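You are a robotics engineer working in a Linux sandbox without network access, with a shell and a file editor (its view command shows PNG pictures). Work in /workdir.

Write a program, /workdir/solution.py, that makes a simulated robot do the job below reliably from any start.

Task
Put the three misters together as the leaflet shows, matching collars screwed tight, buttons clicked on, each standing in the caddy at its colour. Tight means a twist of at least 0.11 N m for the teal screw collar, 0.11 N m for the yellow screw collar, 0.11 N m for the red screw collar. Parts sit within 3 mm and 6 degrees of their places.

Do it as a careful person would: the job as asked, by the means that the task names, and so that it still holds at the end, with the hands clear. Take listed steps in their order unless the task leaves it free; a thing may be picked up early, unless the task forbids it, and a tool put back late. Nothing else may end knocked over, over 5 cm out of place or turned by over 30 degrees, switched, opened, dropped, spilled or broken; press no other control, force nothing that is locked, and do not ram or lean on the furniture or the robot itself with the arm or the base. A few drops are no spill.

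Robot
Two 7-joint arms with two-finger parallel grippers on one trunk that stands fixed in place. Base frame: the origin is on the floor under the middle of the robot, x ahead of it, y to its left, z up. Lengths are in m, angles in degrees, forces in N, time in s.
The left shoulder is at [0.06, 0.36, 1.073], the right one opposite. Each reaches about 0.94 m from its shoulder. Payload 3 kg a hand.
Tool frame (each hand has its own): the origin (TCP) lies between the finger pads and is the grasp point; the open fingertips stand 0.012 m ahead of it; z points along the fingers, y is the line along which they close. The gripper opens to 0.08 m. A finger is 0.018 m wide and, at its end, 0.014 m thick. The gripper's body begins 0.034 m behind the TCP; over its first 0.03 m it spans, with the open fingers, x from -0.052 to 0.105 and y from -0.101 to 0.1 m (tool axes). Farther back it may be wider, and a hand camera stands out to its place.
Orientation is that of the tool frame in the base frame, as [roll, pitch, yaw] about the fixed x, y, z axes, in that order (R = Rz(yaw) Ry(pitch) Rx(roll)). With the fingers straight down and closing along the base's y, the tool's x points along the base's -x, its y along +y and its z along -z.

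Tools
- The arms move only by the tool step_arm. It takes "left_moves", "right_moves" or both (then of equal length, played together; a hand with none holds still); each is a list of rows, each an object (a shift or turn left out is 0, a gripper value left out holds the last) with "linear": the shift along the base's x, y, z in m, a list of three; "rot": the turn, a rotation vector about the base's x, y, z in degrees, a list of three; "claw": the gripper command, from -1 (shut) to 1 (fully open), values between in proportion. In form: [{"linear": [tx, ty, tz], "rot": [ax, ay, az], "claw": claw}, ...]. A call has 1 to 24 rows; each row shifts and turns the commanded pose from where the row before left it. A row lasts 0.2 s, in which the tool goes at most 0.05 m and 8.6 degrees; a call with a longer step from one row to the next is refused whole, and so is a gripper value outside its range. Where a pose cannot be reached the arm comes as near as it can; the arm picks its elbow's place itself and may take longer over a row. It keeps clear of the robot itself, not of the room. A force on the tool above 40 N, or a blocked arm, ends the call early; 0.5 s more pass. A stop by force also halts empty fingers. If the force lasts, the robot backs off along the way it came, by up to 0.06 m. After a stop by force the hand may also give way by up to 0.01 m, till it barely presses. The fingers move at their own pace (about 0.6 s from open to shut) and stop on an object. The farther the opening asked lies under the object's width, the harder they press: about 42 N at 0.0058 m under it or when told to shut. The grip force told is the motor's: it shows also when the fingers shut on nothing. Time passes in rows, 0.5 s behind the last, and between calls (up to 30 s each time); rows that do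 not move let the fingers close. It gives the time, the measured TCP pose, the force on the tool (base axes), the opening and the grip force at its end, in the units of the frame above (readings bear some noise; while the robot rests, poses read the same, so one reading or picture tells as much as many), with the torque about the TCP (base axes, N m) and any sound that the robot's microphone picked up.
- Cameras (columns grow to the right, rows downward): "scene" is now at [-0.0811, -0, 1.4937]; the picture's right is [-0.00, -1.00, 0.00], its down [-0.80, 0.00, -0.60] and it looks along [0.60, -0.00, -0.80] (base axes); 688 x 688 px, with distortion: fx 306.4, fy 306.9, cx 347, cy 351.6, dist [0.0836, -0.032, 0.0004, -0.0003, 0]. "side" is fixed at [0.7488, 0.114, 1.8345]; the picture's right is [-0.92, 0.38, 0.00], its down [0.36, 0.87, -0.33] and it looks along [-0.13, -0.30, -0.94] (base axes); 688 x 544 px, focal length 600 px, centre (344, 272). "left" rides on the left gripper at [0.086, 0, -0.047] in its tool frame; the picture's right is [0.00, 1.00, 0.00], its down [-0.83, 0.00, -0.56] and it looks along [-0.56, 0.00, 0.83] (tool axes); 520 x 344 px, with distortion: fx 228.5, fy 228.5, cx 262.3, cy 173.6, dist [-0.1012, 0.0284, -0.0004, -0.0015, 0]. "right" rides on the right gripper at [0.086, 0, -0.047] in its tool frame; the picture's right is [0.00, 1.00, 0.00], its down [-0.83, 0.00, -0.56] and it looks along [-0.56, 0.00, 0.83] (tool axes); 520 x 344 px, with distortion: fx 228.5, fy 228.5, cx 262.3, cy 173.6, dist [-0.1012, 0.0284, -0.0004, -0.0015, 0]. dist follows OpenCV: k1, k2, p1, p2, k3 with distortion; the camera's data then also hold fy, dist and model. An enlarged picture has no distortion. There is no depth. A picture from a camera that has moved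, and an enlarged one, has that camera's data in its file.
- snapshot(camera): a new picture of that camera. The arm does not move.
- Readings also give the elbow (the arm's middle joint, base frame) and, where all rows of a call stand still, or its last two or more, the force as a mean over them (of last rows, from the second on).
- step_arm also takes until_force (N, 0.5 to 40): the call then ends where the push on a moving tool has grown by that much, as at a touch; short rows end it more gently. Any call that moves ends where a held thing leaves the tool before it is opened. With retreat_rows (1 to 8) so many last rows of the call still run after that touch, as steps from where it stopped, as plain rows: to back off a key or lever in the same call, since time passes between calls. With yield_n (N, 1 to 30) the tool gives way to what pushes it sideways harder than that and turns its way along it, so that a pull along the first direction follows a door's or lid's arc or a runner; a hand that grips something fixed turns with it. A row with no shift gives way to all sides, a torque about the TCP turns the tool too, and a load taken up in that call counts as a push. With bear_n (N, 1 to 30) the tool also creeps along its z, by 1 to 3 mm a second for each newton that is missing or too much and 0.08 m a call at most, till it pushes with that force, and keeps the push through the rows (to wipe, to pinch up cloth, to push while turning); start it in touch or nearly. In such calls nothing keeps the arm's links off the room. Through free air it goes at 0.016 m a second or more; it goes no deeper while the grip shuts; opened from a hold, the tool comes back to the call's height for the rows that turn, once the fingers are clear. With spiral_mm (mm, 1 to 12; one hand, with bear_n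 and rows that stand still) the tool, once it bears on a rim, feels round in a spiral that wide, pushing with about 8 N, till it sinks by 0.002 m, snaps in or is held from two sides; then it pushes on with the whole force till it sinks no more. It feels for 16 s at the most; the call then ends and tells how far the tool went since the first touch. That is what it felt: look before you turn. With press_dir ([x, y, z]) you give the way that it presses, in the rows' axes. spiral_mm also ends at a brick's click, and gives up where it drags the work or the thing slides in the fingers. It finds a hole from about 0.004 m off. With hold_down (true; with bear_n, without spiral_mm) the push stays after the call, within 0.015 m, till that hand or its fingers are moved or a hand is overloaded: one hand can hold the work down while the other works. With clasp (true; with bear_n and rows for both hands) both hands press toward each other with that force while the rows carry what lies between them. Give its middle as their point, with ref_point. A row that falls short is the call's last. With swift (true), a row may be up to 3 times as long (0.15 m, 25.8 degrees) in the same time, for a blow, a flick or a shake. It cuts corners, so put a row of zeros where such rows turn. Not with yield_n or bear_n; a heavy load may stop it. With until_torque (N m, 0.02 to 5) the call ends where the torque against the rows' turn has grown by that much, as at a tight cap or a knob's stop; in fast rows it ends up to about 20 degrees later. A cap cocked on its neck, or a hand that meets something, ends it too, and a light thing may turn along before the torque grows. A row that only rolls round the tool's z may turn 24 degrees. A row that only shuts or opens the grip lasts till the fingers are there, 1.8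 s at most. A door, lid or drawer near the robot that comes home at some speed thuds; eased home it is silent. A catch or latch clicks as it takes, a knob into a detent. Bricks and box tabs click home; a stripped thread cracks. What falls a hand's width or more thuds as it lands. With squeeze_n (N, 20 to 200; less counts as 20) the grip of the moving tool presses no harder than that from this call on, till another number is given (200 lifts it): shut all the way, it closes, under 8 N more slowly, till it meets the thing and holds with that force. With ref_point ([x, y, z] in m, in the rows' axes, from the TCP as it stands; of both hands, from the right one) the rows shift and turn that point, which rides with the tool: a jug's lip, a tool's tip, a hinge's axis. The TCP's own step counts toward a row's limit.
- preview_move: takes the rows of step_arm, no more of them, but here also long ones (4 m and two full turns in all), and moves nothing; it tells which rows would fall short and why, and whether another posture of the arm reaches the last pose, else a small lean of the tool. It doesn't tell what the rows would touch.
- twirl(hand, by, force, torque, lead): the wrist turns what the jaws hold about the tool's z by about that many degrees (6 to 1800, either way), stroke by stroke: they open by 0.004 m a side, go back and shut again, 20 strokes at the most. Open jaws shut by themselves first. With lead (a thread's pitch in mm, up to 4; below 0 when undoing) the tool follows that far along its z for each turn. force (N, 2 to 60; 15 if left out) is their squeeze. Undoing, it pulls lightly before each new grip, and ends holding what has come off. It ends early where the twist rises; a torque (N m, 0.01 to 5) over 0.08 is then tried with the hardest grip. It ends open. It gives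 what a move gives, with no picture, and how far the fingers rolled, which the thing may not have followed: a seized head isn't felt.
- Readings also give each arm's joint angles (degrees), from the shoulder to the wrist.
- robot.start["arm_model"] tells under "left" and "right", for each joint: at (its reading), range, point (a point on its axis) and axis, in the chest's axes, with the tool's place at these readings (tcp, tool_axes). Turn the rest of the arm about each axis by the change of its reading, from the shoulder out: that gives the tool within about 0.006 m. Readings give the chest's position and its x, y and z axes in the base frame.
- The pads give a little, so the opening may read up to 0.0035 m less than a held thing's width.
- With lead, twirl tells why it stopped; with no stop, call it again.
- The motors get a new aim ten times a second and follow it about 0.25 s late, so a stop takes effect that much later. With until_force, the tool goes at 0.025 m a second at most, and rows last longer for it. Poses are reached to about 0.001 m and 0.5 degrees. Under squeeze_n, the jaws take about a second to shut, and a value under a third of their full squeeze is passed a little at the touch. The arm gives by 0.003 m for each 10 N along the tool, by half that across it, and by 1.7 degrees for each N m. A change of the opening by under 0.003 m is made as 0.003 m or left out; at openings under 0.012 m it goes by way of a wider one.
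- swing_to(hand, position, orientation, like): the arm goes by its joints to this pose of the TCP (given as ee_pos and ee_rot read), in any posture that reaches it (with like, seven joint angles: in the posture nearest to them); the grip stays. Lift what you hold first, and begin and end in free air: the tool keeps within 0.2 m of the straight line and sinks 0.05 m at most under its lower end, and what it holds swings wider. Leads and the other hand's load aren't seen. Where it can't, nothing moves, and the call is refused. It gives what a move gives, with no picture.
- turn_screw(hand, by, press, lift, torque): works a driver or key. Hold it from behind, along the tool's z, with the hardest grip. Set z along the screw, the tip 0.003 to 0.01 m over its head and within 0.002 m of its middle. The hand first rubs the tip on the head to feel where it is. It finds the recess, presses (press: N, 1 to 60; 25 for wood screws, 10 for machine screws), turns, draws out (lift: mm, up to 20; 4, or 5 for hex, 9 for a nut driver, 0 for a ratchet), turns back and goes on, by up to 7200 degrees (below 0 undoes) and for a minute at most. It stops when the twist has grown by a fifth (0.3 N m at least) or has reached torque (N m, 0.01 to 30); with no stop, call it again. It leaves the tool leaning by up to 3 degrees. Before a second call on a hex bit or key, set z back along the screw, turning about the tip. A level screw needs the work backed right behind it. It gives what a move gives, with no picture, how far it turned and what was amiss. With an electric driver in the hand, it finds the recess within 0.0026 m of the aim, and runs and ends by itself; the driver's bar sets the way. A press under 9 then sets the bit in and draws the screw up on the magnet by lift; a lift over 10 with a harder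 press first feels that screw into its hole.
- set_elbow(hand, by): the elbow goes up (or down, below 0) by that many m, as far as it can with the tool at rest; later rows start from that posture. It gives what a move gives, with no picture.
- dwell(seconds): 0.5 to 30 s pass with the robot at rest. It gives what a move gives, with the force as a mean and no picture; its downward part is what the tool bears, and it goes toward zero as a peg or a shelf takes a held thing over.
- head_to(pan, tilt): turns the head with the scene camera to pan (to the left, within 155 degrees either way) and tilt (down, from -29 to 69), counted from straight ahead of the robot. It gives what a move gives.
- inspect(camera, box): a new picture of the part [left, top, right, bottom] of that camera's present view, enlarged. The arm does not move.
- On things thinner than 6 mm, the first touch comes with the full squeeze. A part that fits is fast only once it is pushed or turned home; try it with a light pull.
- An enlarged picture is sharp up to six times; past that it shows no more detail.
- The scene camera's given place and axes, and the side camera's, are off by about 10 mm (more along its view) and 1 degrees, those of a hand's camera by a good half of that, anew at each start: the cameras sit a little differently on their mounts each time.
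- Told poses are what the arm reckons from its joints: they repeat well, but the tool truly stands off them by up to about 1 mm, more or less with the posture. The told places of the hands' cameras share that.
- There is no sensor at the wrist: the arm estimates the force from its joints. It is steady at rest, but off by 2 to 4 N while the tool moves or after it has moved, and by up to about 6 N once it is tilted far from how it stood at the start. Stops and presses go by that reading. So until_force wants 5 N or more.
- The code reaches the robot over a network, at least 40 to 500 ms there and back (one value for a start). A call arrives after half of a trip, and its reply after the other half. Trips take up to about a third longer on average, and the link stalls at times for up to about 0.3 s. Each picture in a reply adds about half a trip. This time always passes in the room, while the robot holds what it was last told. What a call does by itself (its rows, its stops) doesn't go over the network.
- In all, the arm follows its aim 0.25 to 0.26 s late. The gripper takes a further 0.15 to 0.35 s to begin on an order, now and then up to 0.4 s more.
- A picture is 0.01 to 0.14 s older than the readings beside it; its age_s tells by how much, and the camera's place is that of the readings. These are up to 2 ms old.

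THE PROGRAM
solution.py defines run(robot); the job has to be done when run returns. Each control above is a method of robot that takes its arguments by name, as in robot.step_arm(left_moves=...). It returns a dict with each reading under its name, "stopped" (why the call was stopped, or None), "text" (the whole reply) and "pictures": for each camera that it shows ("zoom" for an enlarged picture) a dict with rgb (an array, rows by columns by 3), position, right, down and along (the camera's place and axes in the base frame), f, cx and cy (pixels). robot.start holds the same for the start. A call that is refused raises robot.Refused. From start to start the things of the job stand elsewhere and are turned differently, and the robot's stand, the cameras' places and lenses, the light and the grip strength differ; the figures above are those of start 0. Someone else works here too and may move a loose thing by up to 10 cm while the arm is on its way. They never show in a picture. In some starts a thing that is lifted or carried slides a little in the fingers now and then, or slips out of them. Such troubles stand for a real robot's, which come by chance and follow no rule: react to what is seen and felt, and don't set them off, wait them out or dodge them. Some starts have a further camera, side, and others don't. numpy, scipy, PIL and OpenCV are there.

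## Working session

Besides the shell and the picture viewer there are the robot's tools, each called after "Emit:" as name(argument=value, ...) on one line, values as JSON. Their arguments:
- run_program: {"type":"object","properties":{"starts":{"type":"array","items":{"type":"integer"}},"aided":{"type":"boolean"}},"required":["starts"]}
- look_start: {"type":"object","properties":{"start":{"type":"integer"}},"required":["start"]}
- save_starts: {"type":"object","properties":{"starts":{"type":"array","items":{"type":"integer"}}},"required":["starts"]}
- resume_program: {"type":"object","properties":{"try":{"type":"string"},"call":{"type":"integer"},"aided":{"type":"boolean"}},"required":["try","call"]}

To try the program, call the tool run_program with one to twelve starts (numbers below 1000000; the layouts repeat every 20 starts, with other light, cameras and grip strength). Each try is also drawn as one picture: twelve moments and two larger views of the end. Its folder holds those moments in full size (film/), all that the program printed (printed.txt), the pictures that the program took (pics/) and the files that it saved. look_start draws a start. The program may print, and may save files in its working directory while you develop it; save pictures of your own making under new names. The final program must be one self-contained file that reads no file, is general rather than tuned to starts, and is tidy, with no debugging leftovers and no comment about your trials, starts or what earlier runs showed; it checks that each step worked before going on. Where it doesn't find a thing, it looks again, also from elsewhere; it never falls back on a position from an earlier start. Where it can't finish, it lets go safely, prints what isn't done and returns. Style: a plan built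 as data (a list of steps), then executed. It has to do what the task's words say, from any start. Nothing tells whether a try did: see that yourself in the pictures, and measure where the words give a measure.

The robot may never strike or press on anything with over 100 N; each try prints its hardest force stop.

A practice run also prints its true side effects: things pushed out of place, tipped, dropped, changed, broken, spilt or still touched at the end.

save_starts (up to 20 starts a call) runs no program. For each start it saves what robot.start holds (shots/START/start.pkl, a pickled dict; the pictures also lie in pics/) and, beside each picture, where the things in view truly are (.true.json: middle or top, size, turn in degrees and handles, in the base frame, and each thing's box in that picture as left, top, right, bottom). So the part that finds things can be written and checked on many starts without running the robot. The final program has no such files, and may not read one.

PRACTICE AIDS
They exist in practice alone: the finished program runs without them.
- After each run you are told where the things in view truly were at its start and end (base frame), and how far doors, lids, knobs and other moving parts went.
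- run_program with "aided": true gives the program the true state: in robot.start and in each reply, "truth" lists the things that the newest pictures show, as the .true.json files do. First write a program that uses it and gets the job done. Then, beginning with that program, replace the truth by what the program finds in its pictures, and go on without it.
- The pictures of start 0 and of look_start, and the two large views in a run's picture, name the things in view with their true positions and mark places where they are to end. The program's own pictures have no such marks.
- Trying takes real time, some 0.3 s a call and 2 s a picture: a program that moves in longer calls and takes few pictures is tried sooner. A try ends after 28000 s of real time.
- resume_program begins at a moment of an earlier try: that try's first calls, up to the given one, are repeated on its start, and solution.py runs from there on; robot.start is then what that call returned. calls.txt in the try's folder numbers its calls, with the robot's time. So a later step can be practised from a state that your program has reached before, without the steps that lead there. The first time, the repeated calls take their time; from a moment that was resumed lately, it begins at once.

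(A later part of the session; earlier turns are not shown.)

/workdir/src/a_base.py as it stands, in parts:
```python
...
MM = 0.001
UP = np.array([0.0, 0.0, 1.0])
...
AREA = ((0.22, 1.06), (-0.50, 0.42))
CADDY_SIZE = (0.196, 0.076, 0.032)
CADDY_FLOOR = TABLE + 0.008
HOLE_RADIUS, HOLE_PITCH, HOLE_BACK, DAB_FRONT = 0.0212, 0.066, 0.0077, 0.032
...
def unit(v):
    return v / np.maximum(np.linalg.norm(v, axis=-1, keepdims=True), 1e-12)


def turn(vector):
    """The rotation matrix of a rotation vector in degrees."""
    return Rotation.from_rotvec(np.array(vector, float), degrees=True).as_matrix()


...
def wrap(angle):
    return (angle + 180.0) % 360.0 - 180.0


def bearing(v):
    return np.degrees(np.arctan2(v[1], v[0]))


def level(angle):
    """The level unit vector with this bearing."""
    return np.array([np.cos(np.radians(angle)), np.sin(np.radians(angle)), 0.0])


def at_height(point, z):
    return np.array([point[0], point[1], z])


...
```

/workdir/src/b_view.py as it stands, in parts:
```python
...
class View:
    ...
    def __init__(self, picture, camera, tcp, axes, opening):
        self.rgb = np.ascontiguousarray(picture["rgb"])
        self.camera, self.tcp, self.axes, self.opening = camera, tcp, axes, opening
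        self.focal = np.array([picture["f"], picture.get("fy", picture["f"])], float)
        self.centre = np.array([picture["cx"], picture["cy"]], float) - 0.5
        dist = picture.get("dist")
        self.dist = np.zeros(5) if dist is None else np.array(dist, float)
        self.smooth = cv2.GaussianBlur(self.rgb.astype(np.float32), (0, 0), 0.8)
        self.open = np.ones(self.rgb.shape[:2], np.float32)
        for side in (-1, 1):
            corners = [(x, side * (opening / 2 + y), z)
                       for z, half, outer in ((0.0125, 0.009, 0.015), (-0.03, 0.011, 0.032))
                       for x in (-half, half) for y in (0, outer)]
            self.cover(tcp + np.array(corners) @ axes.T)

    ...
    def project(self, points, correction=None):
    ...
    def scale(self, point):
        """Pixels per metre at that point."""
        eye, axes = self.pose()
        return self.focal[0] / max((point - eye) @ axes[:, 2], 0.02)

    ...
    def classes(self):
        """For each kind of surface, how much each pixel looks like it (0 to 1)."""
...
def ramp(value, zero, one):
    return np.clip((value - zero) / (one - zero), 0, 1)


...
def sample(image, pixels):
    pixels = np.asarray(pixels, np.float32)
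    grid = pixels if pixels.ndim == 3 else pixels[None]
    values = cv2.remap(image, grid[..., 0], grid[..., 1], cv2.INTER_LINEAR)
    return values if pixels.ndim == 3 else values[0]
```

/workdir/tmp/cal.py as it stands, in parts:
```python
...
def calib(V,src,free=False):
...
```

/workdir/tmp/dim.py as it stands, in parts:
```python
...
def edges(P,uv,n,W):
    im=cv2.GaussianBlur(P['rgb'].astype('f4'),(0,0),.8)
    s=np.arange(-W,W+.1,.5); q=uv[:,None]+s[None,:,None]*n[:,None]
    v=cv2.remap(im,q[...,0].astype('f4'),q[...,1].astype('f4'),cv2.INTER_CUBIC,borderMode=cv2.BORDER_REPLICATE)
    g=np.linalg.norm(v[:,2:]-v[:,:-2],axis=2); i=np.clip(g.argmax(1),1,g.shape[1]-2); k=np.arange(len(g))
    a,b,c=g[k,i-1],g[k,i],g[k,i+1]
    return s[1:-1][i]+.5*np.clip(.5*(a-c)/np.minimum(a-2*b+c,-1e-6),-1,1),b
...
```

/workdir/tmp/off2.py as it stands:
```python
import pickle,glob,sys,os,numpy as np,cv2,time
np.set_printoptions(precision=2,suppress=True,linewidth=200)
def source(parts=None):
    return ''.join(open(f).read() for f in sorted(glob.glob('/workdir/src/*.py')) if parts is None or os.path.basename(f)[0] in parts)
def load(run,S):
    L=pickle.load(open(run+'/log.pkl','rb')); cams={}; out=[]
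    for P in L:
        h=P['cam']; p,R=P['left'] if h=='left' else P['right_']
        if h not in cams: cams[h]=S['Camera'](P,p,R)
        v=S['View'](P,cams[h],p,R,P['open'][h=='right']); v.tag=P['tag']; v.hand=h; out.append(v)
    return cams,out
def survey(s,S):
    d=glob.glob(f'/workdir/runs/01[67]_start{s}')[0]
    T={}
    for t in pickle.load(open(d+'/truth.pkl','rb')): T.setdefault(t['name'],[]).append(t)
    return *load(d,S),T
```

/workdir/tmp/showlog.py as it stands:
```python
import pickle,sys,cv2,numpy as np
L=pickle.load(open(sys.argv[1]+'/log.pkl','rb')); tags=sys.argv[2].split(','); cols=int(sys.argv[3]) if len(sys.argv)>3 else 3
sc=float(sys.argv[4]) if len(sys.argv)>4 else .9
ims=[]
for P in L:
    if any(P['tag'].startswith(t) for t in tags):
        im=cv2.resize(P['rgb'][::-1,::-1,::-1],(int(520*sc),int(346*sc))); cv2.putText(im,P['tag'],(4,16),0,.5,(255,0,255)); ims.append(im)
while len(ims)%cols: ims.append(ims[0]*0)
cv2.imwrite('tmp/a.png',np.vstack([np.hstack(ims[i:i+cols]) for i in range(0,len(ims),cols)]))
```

```bash
cd /workdir; cat > src/c_fit.py <<'E'


# ---------------------------------------------------------------------------- outlines

@dataclass(frozen=True)
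class Shape:
    """A round part: (radius, height) pairs in mm from the foot up, and rims seen on its top."""
    profile: tuple
    rims: tuple = ()

    @property
    def height(self):
        return self.profile[-1][1] * MM

    @property
    def radius(self):
        return max(r for r, _ in self.profile) * MM

    def rings(self, profile=None, count=48):
        angle = np.linspace(0, 2 * np.pi, count, endpoint=False)
        return np.array([np.c_[r * np.cos(angle), r * np.sin(angle), np.full(count, z)]
                         for r, z in profile or self.profile]) * MM

    def mask(self, view, foot, axes):
        mask = np.zeros(view.open.shape, np.float32)
        rings = np.round(view.project(foot + self.rings() @ axes.T) * 16).astype(np.int32)
        for pair in zip(rings, rings[1:]):
            cv2.fillConvexPoly(mask, cv2.convexHull(np.vstack(pair)), 1.0, shift=4)
        return mask

    def outline(self, view, foot, axes):
        """Points and tangents of the edges that show in the view, in the part's own frame."""
        eye = (view.eye - foot) @ axes
        points = [self.rings().reshape(-1, 3)]
        tangents = [np.cross(UP, points[0])]
        profile = np.array(self.profile) * MM
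        for (r0, z0), (r1, z1) in zip(profile, profile[1:]):
            if z1 - z0 < 2 * MM:
                continue
            slope = (r1 - r0) / (z1 - z0)
            cosine = (r0 + slope * (eye[2] - z0)) / max(np.hypot(*eye[:2]), 1e-6)
            for side in (-1, 1) if abs(cosine) < 1 else ():
                out = level(bearing(eye) + side * np.degrees(np.arccos(cosine)))
                z = np.linspace(z0, z1, min(int((z1 - z0) / MM) + 2, 24))[1:-1, None]
                points.append((r0 + slope * (z - z0)) * out + z * UP)
                tangents.append(np.tile(slope * out + UP, (len(z), 1)))
        points, tangents = np.vstack(points), unit(np.vstack(tangents))
        pixels, normals = image_edges(view, foot + points @ axes.T, tangents @ axes.T)
        mask = self.mask(view, foot, axes)
        free = np.minimum(sample(mask, pixels + 1.6 * normals), sample(mask, pixels - 1.6 * normals))
        points, tangents = points[free < 0.3], tangents[free < 0.3]
        for rim in self.rings(self.rims) if self.rims else ():
            points, tangents = np.vstack([points, rim]), np.vstack([tangents, unit(np.cross(UP, rim))])
        return points, tangents


BOTTLE = Shape(((19.0, 0), (20.0, 1.0), (20.0, 74.0), (17.0, 80.0), (11.0, 84.0), (11.0, 99.0)))
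PUMP = Shape(((10.7, 0), (10.7, 1.5), (6.1, 1.5), (6.1, 14.5), (4.8, 15.8), (2.7, 15.8),
              (2.7, 22.8), (1.5, 24.0)))
COLLAR = Shape(((14.6, 0), (14.6, 16.0), (13.3, 17.3)), rims=((7.0, 17.3),))
BUTTON = Shape(((8.0, 0), (8.0, 14.4), (7.4, 15.0)))


def image_edges(view, points, tangents, correction=None):
    pixels = view.project(points, correction)
    along = unit(view.project(points + 0.2 * MM * tangents, correction) - pixels)
    return pixels, np.c_[along[:, 1], -along[:, 0]]


def best_shift(view, pixels, normals, reach):
    """The shift of an outline in the picture that lays it on the most edges."""
    step = max(reach / 14, 1.0)
    image = cv2.GaussianBlur(view.smooth, (0, 0), 0.7 * step)
    span = np.arange(-reach, reach + 0.01, step)
    shifts = np.array([s for s in itertools.product(span, span) if np.hypot(*s) <= reach + 0.01])
    spots = pixels + shifts[:, None]
    change = np.linalg.norm(sample(image, spots + step * normals)
                            - sample(image, spots - step * normals), axis=2)
    score = (change / (change + 25) * sample(view.open, spots)).mean(1)
    return shifts[score.argmax()], step


def nearest_edges(view, pixels, normals, reach):
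    """How far along each normal the clearest nearby edge lies, and how much it counts."""
    span = np.arange(-reach - 1, reach + 1.1, 0.5)
    values = sample(view.smooth, pixels[:, None] + span[:, None] * normals[:, None])
    change = np.linalg.norm(values[:, 2:] - values[:, :-2], axis=2)
    span = span[1:-1]
    peak = (change[:, 1:-1] >= change[:, :-2]) & (change[:, 1:-1] > change[:, 2:])
    near = 1 - 0.5 * (span[1:-1] / reach) ** 2
    index = (change[:, 1:-1] * peak * near).argmax(1)
    rows = np.arange(len(index))
    before, top, after = (change[rows, index + k] for k in range(3))
    fine = 0.25 * (before - after) / np.minimum(before - 2 * top + after, -1e-6)
    weight = ramp(top, 1.5, 6.0) * peak[rows, index]
    return span[index + 1] + np.clip(fine, -0.5, 0.5), weight


def align(views, outline, pose, start, spread, reach, correction=lambda x: None):
    """Fit the numbers x so that a model's edges lie on the pictures' edges.

    outline(view, x) gives edges in the model's frame, pose(x) that frame. The fit stays
    within about spread of start and looks for the model up to reach (m) away. Returns x
    and the share of the visible outline that has found an edge.
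    """
    def shown(view, x):
        origin, axes = pose(x)
        points, tangents = outline(view, x)
        pixels, normals = image_edges(view, origin + points @ axes.T, tangents @ axes.T, correction(x))
        seen = sample(view.open, pixels) > 0.99
        return points[seen], pixels[seen], normals[seen]

    def misfit(x, pairs, scale):
        origin, axes = pose(x)
        gaps = [((view.project(origin + points @ axes.T, correction(x)) - goals) * normals).sum(1)
                * weight / scale for view, points, goals, normals, weight in pairs]
        gaps = np.concatenate(gaps)
        return np.r_[0.4 * np.sign(gaps) * np.sqrt(np.log1p(gaps ** 2)), (x - start) / spread]

    start, spread = np.array(start, float), np.array(spread, float)
    x, window, share = start, None, 0.0
    for _ in range(6):
        pairs, steps, found = [], [], []
        for view in views:
            points, pixels, normals = shown(view, x)
            if len(points) < 12:
                continue
            if window is None:
                shift, step = best_shift(view, pixels, normals, reach * view.scale(pose(x)[0]))
                pixels = pixels + shift
                steps.append(step)
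            offset, weight = nearest_edges(view, pixels, normals, window or 1.5 * step + 1)
            pairs.append((view, points, pixels + offset[:, None] * normals, normals, weight))
            found.append(weight * (np.abs(offset) < 1.3))
        if not pairs:
            return x, 0.0
        share = float(np.concatenate(found).mean())
        if window is None:
            x = least_squares(misfit, x, args=(pairs, 3.0 * max(steps)), x_scale=spread).x
            x = least_squares(misfit, x, args=(pairs, max(steps)), x_scale=spread).x
            window = 1.5 * max(steps) + 2
        else:
            x = least_squares(misfit, x, args=(pairs, window / 5), x_scale=spread).x
            window = max(0.6 * window, 2.5)
    return x, share
E
cat > src/d_find.py <<'E'


# ---------------------------------------------------------------------------- finding things

class Chart:
    """Several pictures laid onto level planes over the table, to vote for where things are."""
    CELL = 2.5 * MM

    def __init__(self, views, area=AREA):
        self.views = views
        self.xs, self.ys = (np.arange(*span, self.CELL) for span in area)
        self.grid = np.stack(np.meshgrid(self.xs, self.ys, [0.0], indexing="ij"), -1)[:, :, 0]
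        self.classes = [view.classes() for view in views]
        self.planes = {}

    def plane(self, height):
        if height not in self.planes:
            points = self.grid + (TABLE + height) * UP
            self.planes[height] = []
            for view in self.views:
                pixels = view.project(points).astype(np.float32)
                steep = unit(view.eye - points)[..., 2].astype(np.float32)
                self.planes[height].append((pixels, sample(view.open, pixels) * ramp(steep, 0.35, 0.7)))
        return self.planes[height]

    def layer(self, name, height):
        """How much each cell looks like that surface at that height over the table."""
        plane = self.plane(height)
        votes = sum(sample(c[name], pixels) * weight for c, (pixels, weight) in zip(self.classes, plane))
        return votes / (sum(weight for _, weight in plane) + 0.05)

    def patch(self, size, heading=0.0):
        """Coordinates along and across heading of a square patch of cells."""
        span = np.arange(-round(size / self.CELL), round(size / self.CELL) + 1) * self.CELL
        x, y = np.meshgrid(span, span, indexing="ij")
        c, s, _ = level(heading)
        return x * c + y * s, y * c - x * s

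    def mean(self, layer, inside):
        kernel = inside.astype(np.float32)
        return cv2.filter2D(layer, -1, kernel / kernel.sum(), borderType=cv2.BORDER_CONSTANT)

    def ring(self, layer, inner, outer):
        radius = np.hypot(*self.patch(outer))
        return self.mean(layer, (radius >= inner) & (radius <= outer))

    def peaks(self, score, count, gap=0.02):
        score, found = score.copy(), []
        for _ in range(count):
            i, j = np.unravel_index(score.argmax(), score.shape)
            found.append((float(score[i, j]), at_height(self.grid[i, j], TABLE)))
            score[np.linalg.norm(self.grid - self.grid[i, j], axis=2) < gap] = -9
        return found

    def value(self, layer, point):
        cell = (np.array(point[:2]) - (self.xs[0], self.ys[0])) / self.CELL
        return float(sample(layer, [cell[::-1]])[0])

    def caddy(self):
        """The likeliest caddy: its score, its middle hole and its heading."""
        wood, best = self.layer("wood", CADDY_SIZE[2]), []
        for heading in range(0, 360, 6):
            u, v = self.patch(0.125, heading)
            rim = np.maximum(np.abs(u) - CADDY_SIZE[0] / 2, np.abs(v + HOLE_BACK) - CADDY_SIZE[1] / 2)
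            hole = np.min([np.hypot(u - k * HOLE_PITCH, v) for k in (-1, 0, 1)], 0)
            score = (self.mean(wood, (rim < -4 * MM) & (hole > HOLE_RADIUS + 3 * MM))
                     - self.mean(wood, hole < HOLE_RADIUS - 4 * MM)
                     - 0.5 * self.mean(wood, (rim > 6 * MM) & (rim < 20 * MM)))
            best.append((*self.peaks(score, 1)[0], heading))
        return max(best, key=lambda b: b[0])

    def dabs(self, middle, heading):
        """The heading that has the paint dabs in front, and their colours from left to right."""
        paint = {c: self.ring(self.layer(c, CADDY_SIZE[2]), 0, 8 * MM) for c in COLOURS}

        def fit(choice):
            along, back = level(choice[0]), level(choice[0] + 90)
            return sum(self.value(paint[c], middle + k * HOLE_PITCH * along - DAB_FRONT * back)
                       for k, c in zip((-1, 0, 1), choice[1]))
        return max(itertools.product((heading, heading + 180), itertools.permutations(COLOURS)), key=fit)


@dataclass
class Caddy:
    middle: np.ndarray
    heading: float
    colours: tuple

    def hole(self, colour):
        shift = (self.colours.index(colour) - 1) * HOLE_PITCH * level(self.heading)
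        return at_height(self.middle + shift, CADDY_FLOOR)

    @property
    def numbers(self):
        return np.r_[self.middle[:2], self.heading]

    def place(self, numbers):
        self.middle, self.heading = at_height(numbers, TABLE), float(numbers[2])

    @staticmethod
    def pose(numbers):
        return at_height(numbers, TABLE + CADDY_SIZE[2]), turn([0, 0, numbers[2]])

    @staticmethod
    def outline(view, numbers):
        """The rims of the holes and the border of the top."""
        ring = Shape(((HOLE_RADIUS / MM, 0),)).rings(count=36)[0]
        points = [ring + (k * HOLE_PITCH, 0, 0) for k in (-1, 0, 1)]
        tangents = [unit(np.cross(UP, ring))] * 3
        half = np.array([CADDY_SIZE[0], CADDY_SIZE[1], 0]) / 2
        corners = half * [(-1, -1, 0), (1, -1, 0), (1, 1, 0), (-1, 1, 0)] - (0, HOLE_BACK, 0)
        for a, b in zip(corners, np.roll(corners, -1, 0)):
            points.append(np.linspace(a, b, int(np.linalg.norm(b - a) / 0.008))[1:-1])
            tangents.append(np.tile(unit(b - a), (len(points[-1]), 1)))
        return np.vstack(points), np.vstack(tangents)


def measure_white(views):
    """The colour of the bare table in these pictures."""
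    grid = np.stack(np.meshgrid(*(np.arange(*span, 0.01) for span in AREA), [TABLE]), -1)[:, :, 0]
    found = []
    for view in views:
        pixels = view.project(grid)
        found.append(sample(view.smooth, pixels)[sample(view.open, pixels) > 0.9])
    rgb = np.vstack(found)
    rgb = rgb[np.ptp(rgb, axis=1) < 0.3 * rgb.max(1)]
    return np.median(rgb[rgb.mean(1) > 0.75 * np.percentile(rgb.mean(1), 85)], 0)


def calibrate(views, caddy, reach):
    """Correct one camera's place so that all its pictures agree on the caddy."""
    camera = views[0].camera
    spread = [0.01, 0.01, 5] + [0.005] * 3 + [0.7] * 3
    x, share = align(views, Caddy.outline, Caddy.pose, np.r_[caddy.numbers, camera.correction],
                     spread, reach, correction=lambda x: x[3:])
    camera.correction = x[3:]
    caddy.place(x[:3])
    return share
E
cat > tmp/t2.py <<'E'
import sys; sys.path.insert(0,'tmp')
from off2 import *
exec(source('abcd'))
out={}
for s in map(int,sys.argv[1:] or range(20)):
    cams,V,T=survey(s,globals()); t0=time.time()
    for h,c in cams.items(): c.white=measure_white([v for v in V if v.hand==h])
    ch=Chart(V); sc,mid,hd=ch.caddy(); hd,cols=ch.dabs(mid,hd); cad=Caddy(mid,hd,cols)
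    c=T['wooden caddy'][0]; tr=np.array(c['centre'])+level(c['yaw']+90)*HOLE_BACK
    print(s,'%.2f'%sc,(mid-tr)[:2]*1e3,wrap(hd-c['yaw']),cols,'%.1fs'%(time.time()-t0))
    for h,cm in cams.items():
        W=[v for v in V if v.hand==h]; sh=calibrate(W,cad,.016); sh2=calibrate(W,cad,.003)
        print('   ',h,'%.2f %.2f'%(sh,sh2),(cad.middle-tr)[:2]*1e3,'%.2f'%wrap(cad.heading-c['yaw']),cm.correction*[1e3,1e3,1e3,1,1,1],'%.1fs'%(time.time()-t0))
    out[s]=({h:(c.correction,c.white) for h,c in cams.items()},cad.numbers)
if len(out)==20: pickle.dump(out,open('tmp/calib.pkl','wb'))
E
python tmp/t2.py
```

```text
0 0.81 [-2.73  2.47] 0.0 ('teal', 'yellow', 'red') 2.1s
    right 0.99 0.99 [-1.03  0.83] 0.15 [-7.13  0.37  1.23  0.19  0.5   0.18] 2.8s
    left 0.99 0.99 [ 0.2  -0.54] 0.29 [-5.34 -1.16  2.2   0.46 -0.22 -0.38] 3.4s
1 0.75 [-0.44 -0.44] 3.0 ('teal', 'yellow', 'red') 1.8s
    right 0.99 0.99 [ 0.24 -0.69] -0.06 [ 1.04 -0.62 -0.44  0.08  0.39  0.07] 2.7s
    left 0.99 0.99 [-0.46 -0.47] -0.01 [  4.42   0.68 -14.91   0.04   0.13   0.55] 3.2s
2 0.60 [0.65 5.52] -3.0 ('teal', 'yellow', 'red') 1.8s
    right 0.97 0.98 [1.14 0.34] -0.27 [  6.7   -4.83 -12.96   0.18   0.43  -0.35] 2.7s
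    left 0.97 0.97 [ 0.61 -0.52] -0.34 [ -0.78  -2.89 -11.05  -0.04  -0.03   0.86] 3.3s
3 0.57 [-0.48 -2.85] -3.0 ('teal', 'yellow', 'red') 1.7s
    right 0.98 0.98 [-1.01 -0.17] -0.17 [-7.55  5.47  0.9  -0.49  0.78 -0.63] 2.5s
    left 0.97 0.97 [-1.71 -1.04] -0.23 [-3.23 -5.02 -5.13 -0.42  0.37 -0.13] 3.1s
4 0.60 [-1.03 -1.23] 0.0 ('teal', 'yellow', 'red') 1.7s
    right 0.99 0.99 [-0.03  1.4 ] -0.07 [ 11.86  -5.68 -12.24   0.03   0.53   0.61] 2.5s
    left 0.99 0.99 [0.09 0.4 ] -0.13 [-0.22  1.92 -5.8  -0.01  0.26 -0.06] 3.1s
5 0.80 [ 0.1  -2.45] 2.0 ('teal', 'yellow', 'red') 1.7s
    right 0.99 0.99 [-0.02  0.25] 0.11 [-0.33  1.23 -5.65 -0.05  0.16 -0.17] 2.4s
    left 0.99 0.99 [ 0.19 -0.71] 0.14 [-4.36  0.96  0.88  0.41  0.5   0.23] 3.0s
6 0.79 [-1.35 -0.48] 3.0 ('teal', 'yellow', 'red') 1.7s
    right 1.00 1.00 [-0.11  1.7 ] 0.20 [-3.82  2.41  1.4   0.09 -0.06  0.37] 2.5s
    left 0.99 0.99 [ 0.26 -0.32] 0.20 [-2.77  1.84 -3.64  0.11  0.33 -0.14] 3.2s
7 0.80 [ 3.12 -2.31] 2.0 ('teal', 'yellow', 'red') 1.7s
    right 0.98 0.98 [0.24 0.42] 0.34 [ 1.84 -1.49  1.15 -0.33 -0.09 -0.18] 2.6s
    left 0.98 0.98 [ 0.53 -0.03] 0.36 [  3.72   2.79 -10.87  -0.41   0.48   0.53] 3.2s
8 0.77 [-1.63 -1.15] 1.0 ('teal', 'yellow', 'red') 1.8s
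    right 1.00 0.99 [0.37 0.18] -0.44 [-0.75 -0.64 -2.64 -0.37  0.18 -0.17] 2.5s
    left 0.99 0.99 [0.87 0.71] -0.40 [-4.44  0.24  0.54 -0.62 -0.21  0.02] 3.1s
9 0.79 [ 1.23 -0.23] 1.0 ('teal', 'yellow', 'red') 1.7s
    right 0.98 0.98 [ 0.2  -0.24] 0.45 [ 5.99 -0.13 -8.02  0.63 -0.06 -0.13] 2.4s
    left 0.98 0.98 [ 0.53 -0.75] 0.47 [-4.19  0.3  -2.01 -0.1   0.71  0.43] 3.0s
10 0.80 [ 3.31 -4.58] 1.0 ('teal', 'yellow', 'red') 1.6s
    right 0.99 0.99 [ 0.5  -0.92] -0.38 [-3.78  7.69 -5.11  0.2   0.86  0.15] 2.3s
    left 0.98 0.98 [ 0.66 -0.56] -0.22 [-2.12 -0.64 -0.1  -0.46  0.78 -0.3 ] 2.9s
11 0.59 [-0.73 -0.03] 0.0 ('teal', 'yellow', 'red') 1.7s
    right 0.99 0.99 [-0.06  0.48] 0.49 [  0.69  -6.   -12.2    0.27  -0.01  -0.37] 2.3s
    left 1.00 1.00 [ 0.8  -0.49] 0.35 [-1.02  0.2   5.98  0.61 -0.3  -0.35] 2.9s
12 0.78 [-1.1   4.03] -1.0 ('teal', 'yellow', 'red') 1.7s
    right 0.98 0.98 [-0.31  0.95] -0.08 [-2.86  2.34 -0.72  0.54  0.11  0.38] 2.5s
    left 0.98 0.98 [ 0.59 -0.24] -0.11 [-2.84 -2.4  -4.86  0.28  0.01 -0.42] 3.0s
13 0.83 [-0.3  -1.61] 2.0 ('teal', 'yellow', 'red') 1.7s
    right 1.00 1.00 [ 0.28 -0.22] -0.21 [-7.94  1.25  6.51 -0.19  0.15  0.01] 2.4s
    left 0.99 0.99 [-0.51 -0.9 ] -0.23 [-4.27 -4.72  5.45 -0.41  0.17  0.05] 3.0s
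14 0.82 [-0.72  3.49] 1.0 ('teal', 'yellow', 'red') 1.7s
    right 0.99 0.99 [-0.09  0.14] 0.32 [-0.93 -6.3   2.48 -0.49  0.51  0.16] 2.4s
    left 0.98 0.98 [ 0.23 -0.04] 0.33 [-7.   -1.03 -0.57 -0.26  0.89  0.36] 3.0s
15 0.80 [-2.45  3.1 ] -2.0 ('teal', 'yellow', 'red') 1.7s
    right 0.99 0.99 [-0.66  1.47] -0.55 [ 4.38  0.56 -3.85  0.16  0.32  0.59] 2.5s
    left 0.99 0.99 [ 0.96 -0.28] -0.53 [ 1.4  -1.78 -5.78 -0.04 -0.18 -0.28] 3.0s
16 0.78 [-1.35 -0.04] 2.0 ('teal', 'yellow', 'red') 1.7s
    right 0.99 0.99 [-0.59 -0.35] 0.29 [-1.21 -0.17  1.21  0.32 -0.26 -0.13] 2.4s
    left 0.97 0.97 [-0.09 -0.48] 0.23 [-2.55 -2.61 -3.72 -0.51 -0.02 -0.06] 3.1s
17 0.69 [-1.81 -4.38] -2.0 ('teal', 'yellow', 'red') 1.7s
    right 0.97 0.98 [0.85 0.16] -0.51 [-1.66  3.89 -5.96  0.02 -0.24  0.53] 2.5s
    left 0.98 0.98 [ 0.91 -0.38] -0.52 [-5.15  4.56  2.94 -0.42  0.4   0.12] 3.1s
18 0.78 [-0.35 -0.54] 2.0 ('teal', 'yellow', 'red') 1.7s
    right 0.99 0.99 [ 0.18 -0.64] -0.21 [-3.12 -0.81  3.21  0.22 -0.13  0.06] 2.5s
    left 0.99 0.99 [-0.52 -1.17] -0.25 [-1.02  0.55 -5.72 -0.25  0.1  -0.39] 3.0s
19 0.76 [-1.38  2.19] 2.0 ('teal', 'yellow', 'red') 1.7s
    right 1.00 1.00 [0.96 0.96] 0.14 [-12.19   2.08   5.47  -0.08   0.4    0.33] 2.3s
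    left 0.99 0.99 [0.56 0.12] 0.14 [-2.58 -0.7  -4.08  0.45  0.61 -0.19] 2.8s
```

```bash
cd /workdir; cat > tmp/t3.py <<'E'
import sys; sys.path.insert(0,'tmp')
from off2 import *
exec(source('abcd'))
C=pickle.load(open('tmp/calib.pkl','rb')); R=[]
for s in range(0,20):
    cams,V,T=survey(s,globals())
    for h,cm in cams.items():
        cm.correction,cm.white=C[s][0][h]; W=[v for v in V if v.hand==h]; cad=Caddy(None,0,COLOURS); cad.place(C[s][1]); calibrate(W,cad,.003)
        def model(d):
            r,p,b,L,Wd,dz=d[:6]
            ring=Shape(((r,0),)).rings(count=36)[0]
            pts=[ring+(k*p*MM,0,dz*MM) for k in (-1,0,1)]
            cs=np.array([L,Wd,0])/2*MM*[(-1,-1,0),(1,-1,0),(1,1,0),(-1,1,0)]-(0,b*MM,0)
            for (a,bb),n in zip(zip(cs,np.roll(cs,-1,0)),(24,9,24,9)): pts.append(np.linspace(a,bb,n)[1:-1])
            return np.vstack(pts)
        d0=np.array([21.2,66,7.7,196,76,0,0]); P0,Tg=Caddy.outline(None,None); 
        x=np.r_[cad.numbers,cm.correction,d0]; f0=[v.focal.copy() for v in W]
        for it in range(2):
            pairs=[]; o,A=Caddy.pose(x)
            for v in W:
                px,n=image_edges(v,o+model(x[9:])@A.T,Tg@A.T,x[3:9]); off,w=nearest_edges(v,px,n,2); w=w*(sample(v.open,px)>.99); pairs.append((v,px+off[:,None]*n,n,w))
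            def f(x):
                o,A=Caddy.pose(x); P=o+model(x[9:])@A.T
                for v,ff in zip(W,f0): v.focal=ff*(1+x[15]/100)
                return np.r_[np.concatenate([((v.project(P,x[3:9])-g)*n).sum(1)*w for v,g,n,w in pairs]),x[15]*(1e3 if len(sys.argv)<2 else .01)]
            r=least_squares(f,x,loss='cauchy',f_scale=.3,x_scale=np.r_[.001,.001,.1,[.001]*3,[.1]*3,[1]*7]); x=r.x
        R.append(np.r_[x[3:9]*[1e3,1e3,1e3,1,1,1],x[9:],np.median(np.abs(r.fun[r.fun!=0]))])
R=np.array(R); print(R.mean(0)); print(R.std(0))
E
python tmp/t3.py; python tmp/t3.py f
```

```text
[ -1.17  -0.7   -0.18  -0.07   0.01  -0.01  20.64  64.97   7.96 195.36  75.74   0.18  -0.     0.11]
[4.25 2.95 5.43 0.32 0.29 0.35 0.18 0.07 0.19 0.36 0.25 0.38 0.   0.02]
[ -1.92  -0.75   0.5   -0.08   0.05  -0.01  20.64  64.97   7.96 195.36  75.74   0.18  -0.26   0.11]
[4.7  2.99 5.57 0.32 0.32 0.36 0.18 0.08 0.19 0.36 0.25 0.38 0.77 0.02]
```

```bash
cd /workdir; sed -i 's/^HOLE_RADIUS, HOLE_PITCH.*/HOLE_RADIUS, HOLE_PITCH, HOLE_BACK, DAB_FRONT = 0.0208, 0.065, 0.008, 0.032/' src/a_base.py
sed 's/cams,V,T=survey(s,globals())/cams,V,T=survey(s,globals())\n    for v in V: v.smooth=cv2.GaussianBlur((255*(v.rgb\/255.)**2.2).astype("f4"),(0,0),.8)/' tmp/t3.py > tmp/t3b.py; python tmp/t3b.py; python tmp/t2.py | awk '{print}' | head -18
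cat > tmp/t4.py <<'E'
import sys; sys.path.insert(0,'tmp')
from off2 import *
exec(source('abcd'))
cams,V=load('runs/006_start0',globals()); cm=cams['right']; S=[v for v in V if v.tag=='survey']; cm.white=measure_white(S)
ch=Chart(S); sc,mid,hd=ch.caddy(); hd,cols=ch.dabs(mid,hd); cad=Caddy(mid,hd,cols)
print(calibrate(S,cad,.016),cm.correction*[1e3,1e3,1e3,1,1,1],cad.numbers*[1e3,1e3,1])
if len(sys.argv)>1: print(calibrate(S+[v for v in V if v.tag=='caddy'],cad,.003),cm.correction*[1e3,1e3,1e3,1,1,1],cad.numbers*[1e3,1e3,1])
ims=[]
def draw(v,sh,foot,A=np.eye(3)):
    im=v.rgb[:,:,::-1].copy(); p,t=sh.outline(v,foot,A)
    for u in v.project(foot+p@A.T): cv2.circle(im,(int(round(u[0]*4)),int(round(u[1]*4))),3,(255,0,255),-1,shift=2)
    return im[::-1,::-1]
for tag,sh,c in (('collar',COLLAR,(.762,-.031,.8)),('button',BUTTON,(.521,-.072,.8)),('pump',PUMP,(.456,.138,.9)),('bottle',BOTTLE,(.613,-.099,.8)),('neck',BOTTLE,(.613,-.099,.8))):
    W=[v for v in V if v.tag==tag]; I=np.eye(3)
    for w in [[v] for v in W]+[W]:
        x,share=align(w,lambda v,x:sh.outline(v,x,I),lambda x:(x,I),c,[.005,.005,1e-5 if len(w)==1 else .005],.005); print(tag,len(w),x*1e3,'%.2f'%share)
    ims.append(np.hstack([draw(v,sh,x) for v in W]))
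cv2.imwrite('tmp/a.png',np.vstack(ims))
E
python tmp/t4.py;python tmp/t4.py 1
```

```text
[ -1.31  -0.7   -0.24  -0.07   0.04  -0.01  21.07  64.98   7.93 195.29  75.63  -0.04  -0.     0.11]
[4.24 2.92 5.45 0.33 0.29 0.35 0.05 0.07 0.16 0.32 0.22 0.33 0.   0.01]
0 0.82 [-2.97  2.3 ] 0.0 ('teal', 'yellow', 'red') 2.0s
    right 1.00 1.00 [-1.17  0.51] 0.20 [-6.43  0.08  3.55  0.14  0.26  0.14] 2.7s
    left 1.00 1.00 [ 0.08 -0.53] 0.30 [-5.19 -1.3   3.77  0.46 -0.34 -0.41] 3.1s
1 0.76 [-0.66 -0.66] 3.0 ('teal', 'yellow', 'red') 1.8s
    right 1.00 0.99 [ 0.02 -1.23] -0.05 [ 1.4  -0.89  1.58  0.03  0.23  0.05] 2.4s
    left 0.99 0.99 [-0.6  -0.63] -0.01 [  4.64   0.88 -13.23   0.09   0.     0.53] 2.9s
2 0.61 [0.47 5.28] -3.0 ('teal', 'yellow', 'red') 1.6s
    right 0.99 0.99 [1.11 0.29] -0.29 [  7.08  -4.91 -11.53   0.15   0.3   -0.35] 2.4s
    left 0.98 0.98 [ 0.6  -0.17] -0.30 [-0.56 -3.12 -9.06 -0.02 -0.17  0.77] 2.9s
3 0.57 [-0.72 -3.03] -3.0 ('teal', 'yellow', 'red') 1.6s
    right 0.98 0.99 [-0.92 -0.28] -0.17 [-6.78  5.06  3.12 -0.56  0.53 -0.65] 2.2s
    left 0.97 0.97 [-1.58 -0.79] -0.24 [-3.15 -4.98 -3.43 -0.37  0.26 -0.2 ] 2.7s
4 0.62 [-1.2   1.03] 0.0 ('teal', 'yellow', 'red') 1.6s
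    right 0.99 0.99 [-0.25  0.93] -0.07 [ 11.97  -5.76 -10.44  -0.01   0.41   0.62] 2.3s
    left 0.99 0.99 [-0.23  0.22] -0.10 [ 0.4   2.2  -3.59  0.04  0.04 -0.05] 2.8s
5 0.81 [-0.13 -2.64] 2.0 ('teal', 'yellow', 'red') 1.6s
    right 0.99 0.99 [-0.28 -0.01] 0.16 [ 0.27  0.76 -3.33 -0.11 -0.07 -0.22] 2.2s
    left 0.99 0.99 [-0.09 -0.55] 0.14 [-4.24  0.63  2.61  0.39  0.38  0.19] 2.7s
0.996380090713501 [-5.68  1.38  3.73  0.31  0.16  0.09] [604.13  63.16 306.32]
collar 1 [761.11 -31.48 800.  ] 0.68
collar 1 [760.8  -30.46 800.  ] 0.76
collar 1 [761.01 -30.11 800.  ] 0.70
collar 3 [761.54 -30.26 798.86] 0.62
button 1 [520.13 -71.6  800.  ] 0.89
button 1 [519.47 -71.7  800.  ] 0.83
button 1 [519.72 -72.21 800.  ] 0.91
button 3 [519.88 -71.51 798.97] 0.61
pump 1 [455.9  138.62 900.  ] 0.68
pump 1 [454.88 138.21 900.  ] 0.59
pump 1 [455.05 137.57 900.  ] 0.73
pump 3 [455.51 138.52 899.32] 0.46
bottle 1 [612.78 -98.34 800.  ] 0.89
bottle 1 [612.27 -98.77 800.  ] 0.95
bottle 1 [612.47 -99.32 800.  ] 0.91
bottle 3 [612.54 -98.56 799.6 ] 0.69
neck 1 [612.46 -99.06 800.  ] 0.85
neck 1 [612.41 -98.43 800.  ] 0.87
neck 1 [613.21 -98.6  800.  ] 0.84
neck 3 [612.39 -98.51 799.71] 0.55
0.996380090713501 [-5.68  1.38  3.73  0.31  0.16  0.09] [604.13  63.16 306.32]
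0.9897828698158264 [-6.5   1.    3.57  0.25  0.27  0.12] [604.4   62.94 306.23]
collar 1 [761.47 -30.97 800.  ] 0.68
collar 1 [761.44 -30.42 800.  ] 0.74
collar 1 [761.48 -30.55 800.  ] 0.76
collar 3 [761.64 -30.56 799.38] 0.66
button 1 [520.46 -72.09 800.  ] 0.88
button 1 [520.07 -71.65 800.  ] 0.81
button 1 [520.07 -71.71 800.  ] 0.91
button 3 [520.08 -71.7  800.  ] 0.72
pump 1 [456.15 137.95 900.  ] 0.71
pump 1 [455.63 138.28 900.  ] 0.66
pump 1 [455.26 138.29 900.  ] 0.77
pump 3 [455.41 138.18 900.17] 0.49
bottle 1 [613.02 -98.89 800.  ] 0.90
bottle 1 [612.84 -98.63 800.  ] 0.95
bottle 1 [612.54 -98.74 800.  ] 0.95
bottle 3 [612.68 -98.8  800.37] 0.91
neck 1 [612.53 -98.35 800.  ] 0.83
neck 1 [613.11 -98.26 800.  ] 0.87
neck 1 [613.51 -99.25 800.  ] 0.85
neck 3 [612.68 -98.65 800.38] 0.74
```

View /workdir/tmp/a.png

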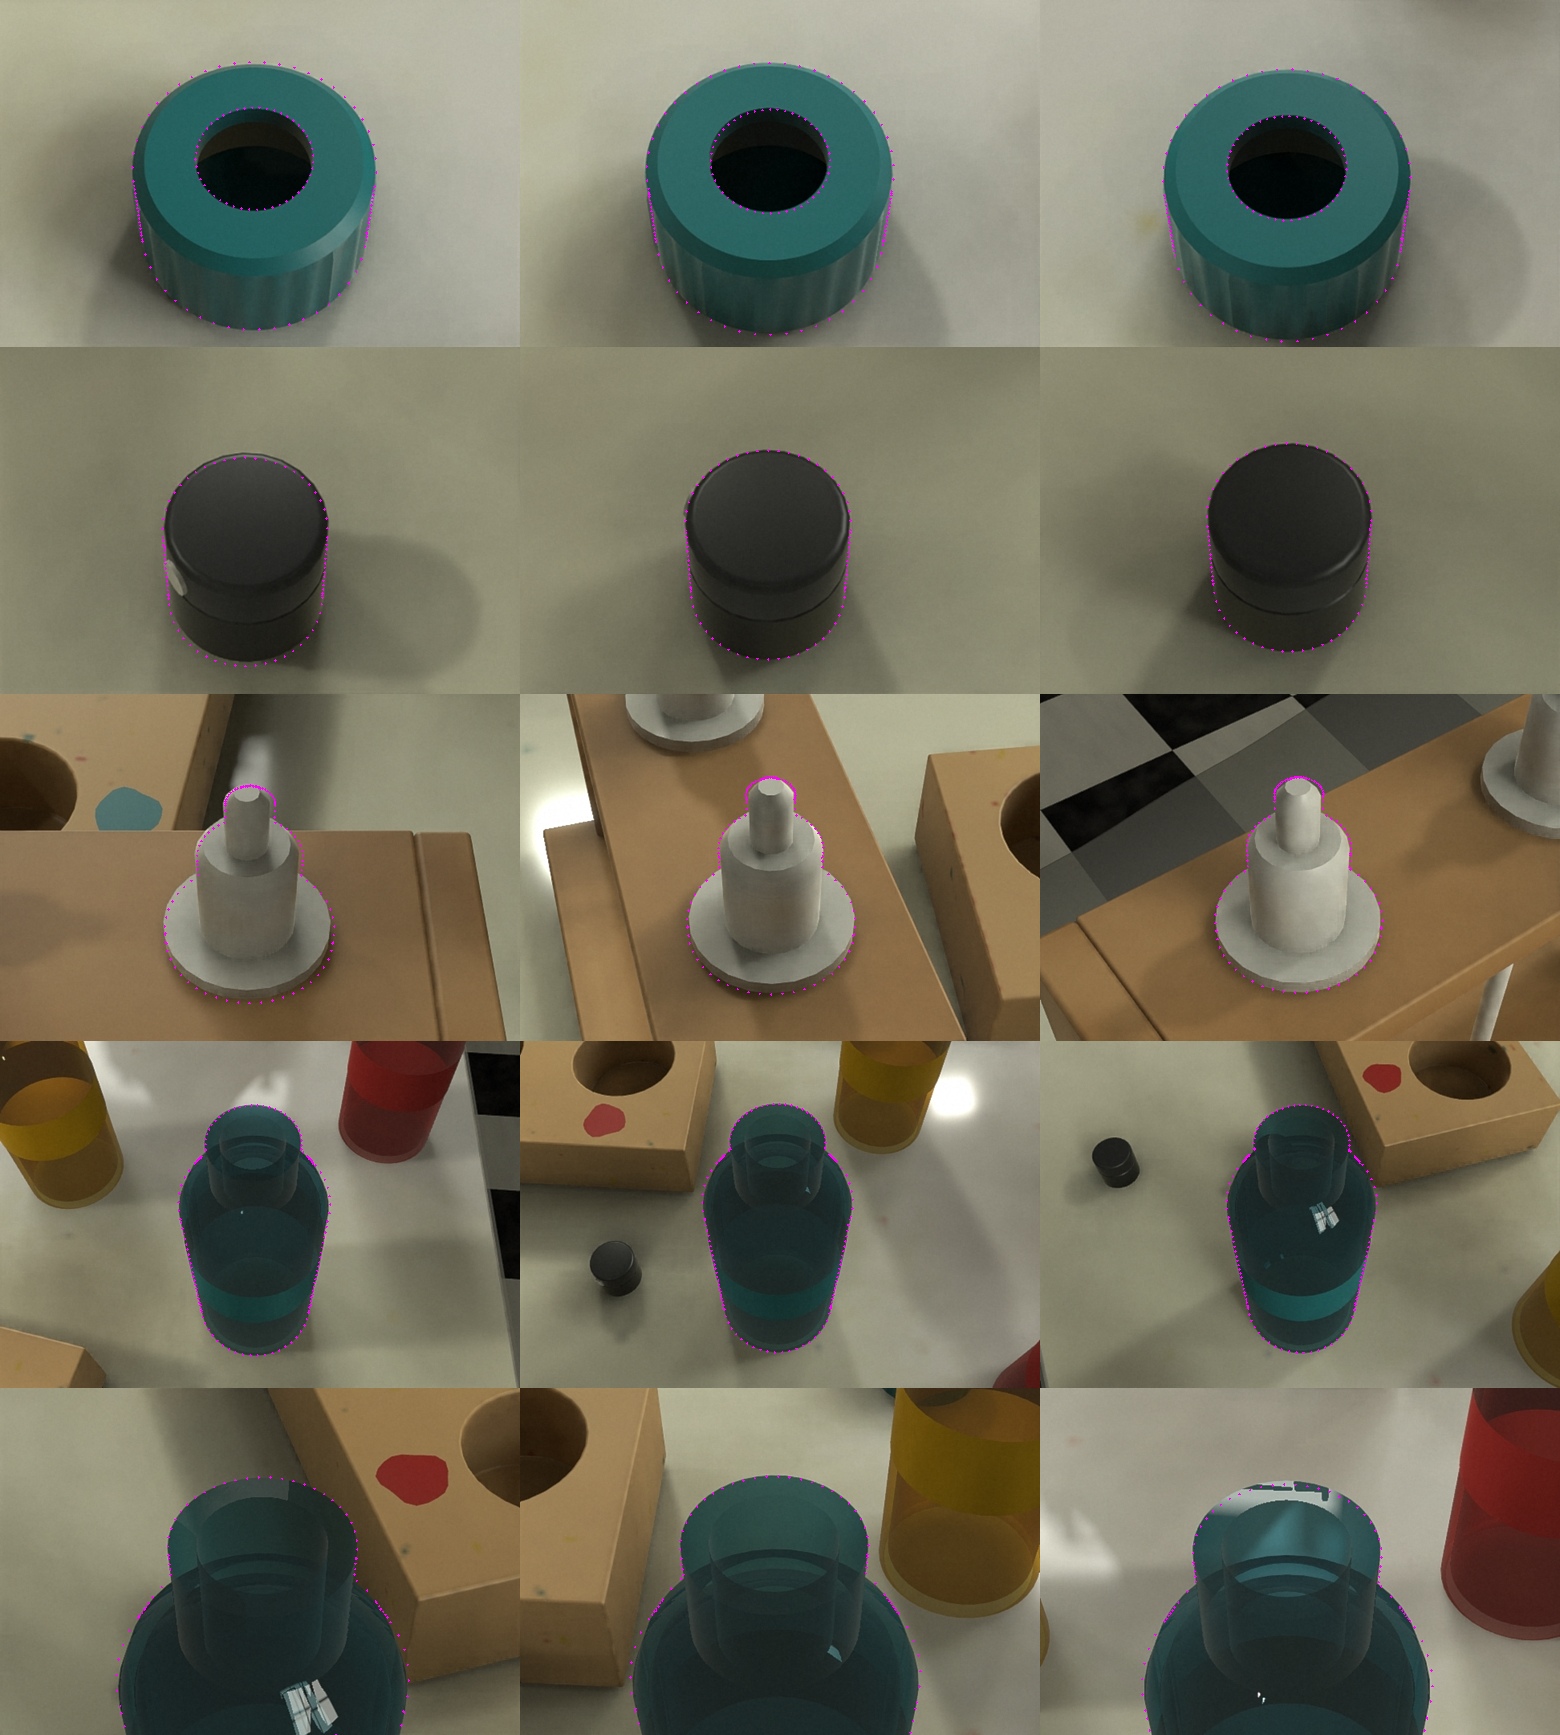

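```bash
cd /workdir; python - <<'E'
import re
s=open('src/a_base.py').read()
s=s.replace("0.0208, 0.065, 0.008, 0.032","0.021, 0.065, 0.008, 0.032").replace("CADDY_SIZE = (0.196, 0.076, 0.032)","CADDY_SIZE = (0.1954, 0.0756, 0.032)")
open('src/a_base.py','w').write(s)
s=open('src/b_view.py').read()
s=s.replace("""        self.open = np.ones""","""        self.light = cv2.GaussianBlur((self.rgb.astype(np.float32) / 255) ** 2.2, (0, 0), 0.8)
        self.open = np.ones""")
open('src/b_view.py','w').write(s)
s=open('src/c_fit.py').read()
s=s.replace("""    values = sample(view.smooth, pixels[:, None] + span[:, None] * normals[:, None])
    change = np.linalg.norm(values[:, 2:] - values[:, :-2], axis=2)
    span = span[1:-1]
""","""    values = sample(view.light, pixels[:, None] + span[:, None] * normals[:, None])
    change = np.linalg.norm(values[:, 2:] - values[:, :-2], axis=2)
    contrast = 116 * change[:, 1:-1] / (values[:, 2:-2].mean(2) + 0.01) ** 0.55
    span = span[1:-1]
""").replace("index = (change[:, 1:-1] * peak * near).argmax(1)","index = (contrast * peak * near).argmax(1)").replace("ramp(top, 1.5, 6.0)","ramp(contrast[rows, index], 1.5, 6.0)")
s=s.replace("""    def rings(self, profile=None, count=48):
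        angle = np.linspace(0, 2 * np.pi, count, endpoint=False)
        return np.array([np.c_[r * np.cos(angle), r * np.sin(angle), np.full(count, z)]
                         for r, z in profile or self.profile]) * MM
""","""    def rings(self):
        return np.array([circle(r * MM, z * MM, 48) for r, z in self.profile])
""").replace("""        points = [self.rings().reshape(-1, 3)]
""","""        points = [np.vstack([circle(r * MM, z * MM, int(4 * r) + 6) for r, z in self.profile])]
""").replace("""        for rim in self.rings(self.rims) if self.rims else ():
""","""        for r, z in self.rims:
            rim = circle(r * MM, z * MM, int(4 * r) + 6)
""").replace("""@dataclass(frozen=True)
class Shape:""","""def circle(radius, z, count):
    angle = np.linspace(0, 2 * np.pi, count, endpoint=False)
    return np.c_[radius * np.cos(angle), radius * np.sin(angle), np.full(count, z)]


@dataclass(frozen=True)
class Shape:""").replace("min(int((z1 - z0) / MM) + 2, 24)","min(int((z1 - z0) / MM / 1.2) + 2, 24)")
open('src/c_fit.py','w').write(s)
s=open('src/d_find.py').read()
s=s.replace("Shape(((HOLE_RADIUS / MM, 0),)).rings(count=36)[0]","circle(HOLE_RADIUS, 0, 36)")
open('src/d_find.py','w').write(s)
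E
cat > tmp/t5.py <<'E'
import sys; sys.path.insert(0,'tmp')
from off2 import *
exec(source('abcd'))
from scipy.optimize import minimize
cams,V=load('runs/006_start0',globals()); cm=cams['right']; S=[v for v in V if v.tag=='survey']; cm.white=measure_white(S)
ch=Chart(S); sc,mid,hd=ch.caddy(); hd,cols=ch.dabs(mid,hd); cad=Caddy(mid,hd,cols)
calibrate(S,cad,.016); calibrate(S+[v for v in V if v.tag=='caddy'],cad,.003); print(cm.correction*[1e3,1e3,1e3,1,1,1])
I=np.eye(3)
def fitdims(tags,mk,d0,c):
    W=[v for v in V if v.tag in tags]; d=np.array(d0,float)
    for it in range(5):
        sh=mk(d); rows=[];rhs=[];ws=[]; shares=[]
        for k,v in enumerate(W):
            x,share=align([v],lambda v,x:sh.outline(v,x,I),lambda x:(x,I),c,[.005,.005,1e-5],.004); shares.append(share)
            p,t=sh.outline(v,x,I); px,n=image_edges(v,x+p,t); off,w=nearest_edges(v,px,n,3.5); w=w*(sample(v.open,px)>.99)/(1+off**2)
            J=np.zeros((len(p),len(d)+2*len(W)))
            for a in range(2): J[:,len(d)+2*k+a]=((v.project(x+p+I[a]*1e-4)-px)*n).sum(1)*10
            rz=np.c_[np.hypot(p[:,0],p[:,1]),p[:,2]]*1e3; out=unit(p*[1,1,0])
            P0=np.array(sh.profile+sh.rims); 
            for j in range(len(d)):
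                e=d.copy(); e[j]+=.1; s2=mk(e); dP=np.array(s2.profile+s2.rims)-P0; mv=np.zeros_like(rz)
                for i,q in enumerate(rz):
                    dd=np.linalg.norm(P0-q,axis=1)
                    if dd.min()<1e-4: mv[i]=dP[dd.argmin()]
                    else:
                        for m in range(len(sh.profile)-1):
                            if P0[m,1]<q[1]<P0[m+1,1]: f=(q[1]-P0[m,1])/(P0[m+1,1]-P0[m,1]); mv[i]=dP[m]*(1-f)+dP[m+1]*f
                J[:,j]=((v.project(x+p+(out*mv[:,:1]+UP*mv[:,1:])*1e-3)-px)*n).sum(1)*10
            rows.append(J*np.sqrt(w)[:,None]); rhs.append(off*np.sqrt(w))
        A=np.vstack(rows+[np.eye(len(d),J.shape[1])*3]); d=d+np.linalg.lstsq(A,np.r_[np.concatenate(rhs),(np.array(d0)-d)*3],rcond=None)[0][:len(d)]
    print(tags,d,np.array(shares))
fitdims(['collar'],lambda d:Shape(((d[0],0),(d[1],d[2]),(d[1]-1.2,d[2]+1.2)),((d[3],d[4]),)),[14.6,14.6,16,7,17.3],(.762,-.031,.8))
fitdims(['button'],lambda d:Shape(((d[0],0),(d[1],d[2]),(d[1]-.6,d[2]+.6))),[8,8,14.4],(.521,-.072,.8))
fitdims(['pump'],lambda d:Shape(((d[0],0),(d[0],d[1]),(d[2],d[1]),(d[2],d[3]),(d[4],d[3]+1.3),(d[5],d[3]+1.3),(d[5],d[6]),(d[7],d[8]))),[10.6,1.5,6,14.5,4.8,2.5,22.5,1.5,24],(.456,.138,.9))
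fitdims(['bottle','neck'],lambda d:Shape(((d[0],0),(d[1],1),(d[1],d[2]),(d[3],79),(d[4],d[5]),(d[4],d[6]))),[19,20,74,17,11,84,99],(.613,-.099,.8))
E
python tmp/t5.py; python tmp/showlog.py runs/010_start0 "" 4 .75; cp tmp/a.png tmp/b.png;  python tmp/showlog.py runs/008_start0 "" 4 .75; python -c "
import pickle
for r in ('008','010','015'): print([(P['tag'],P['cam']) for P in pickle.load(open(f'runs/{r}_start0/log.pkl','rb'))])"
```

```text
[-6.5   0.95  3.9   0.24  0.25  0.11]
['collar'] [14.53 14.55 15.48  6.99 17.08] [0.86 0.86 0.87]
['button'] [ 7.91  7.94 14.66] [0.89 0.87 0.91]
['pump'] [10.5   1.91  6.01 14.51  5.14  2.51 22.47  1.57 23.81] [0.87 0.93 0.95]
['bottle', 'neck'] [19.   19.99 73.42 17.54 11.   84.   99.17] [0.94 0.96 0.93 0.82 0.86 0.83]
[('', 'right'), ('held', 'right'), ('', 'left'), ('watch', 'left'), ('', 'left'), ('watch', 'left'), ('', 'right'), ('held', 'right'), ('', 'left'), ('watch', 'left'), ('', 'left'), ('watch', 'left'), ('', 'right'), ('own', 'right'), ('', 'right'), ('held', 'right'), ('', 'left'), ('watch', 'left'), ('', 'right'), ('own', 'right'), ('', 'left'), ('watch', 'left')]
[('', 'right'), ('held', 'right'), ('', 'left'), ('watch', 'left'), ('', 'right'), ('own', 'right'), ('', 'left'), ('watch', 'left'), ('', 'left'), ('watch', 'left'), ('', 'left'), ('watch', 'left')]
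[('', 'right'), ('stem', 'right'), ('', 'left'), ('fingers', 'right'), ('fingers', 'right'), ('', 'right'), ('button', 'right'), ('', 'right'), ('own', 'right'), ('', 'left'), ('watch', 'left'), ('', 'left'), ('watch', 'left'), ('', 'right'), ('done', 'right')]
```

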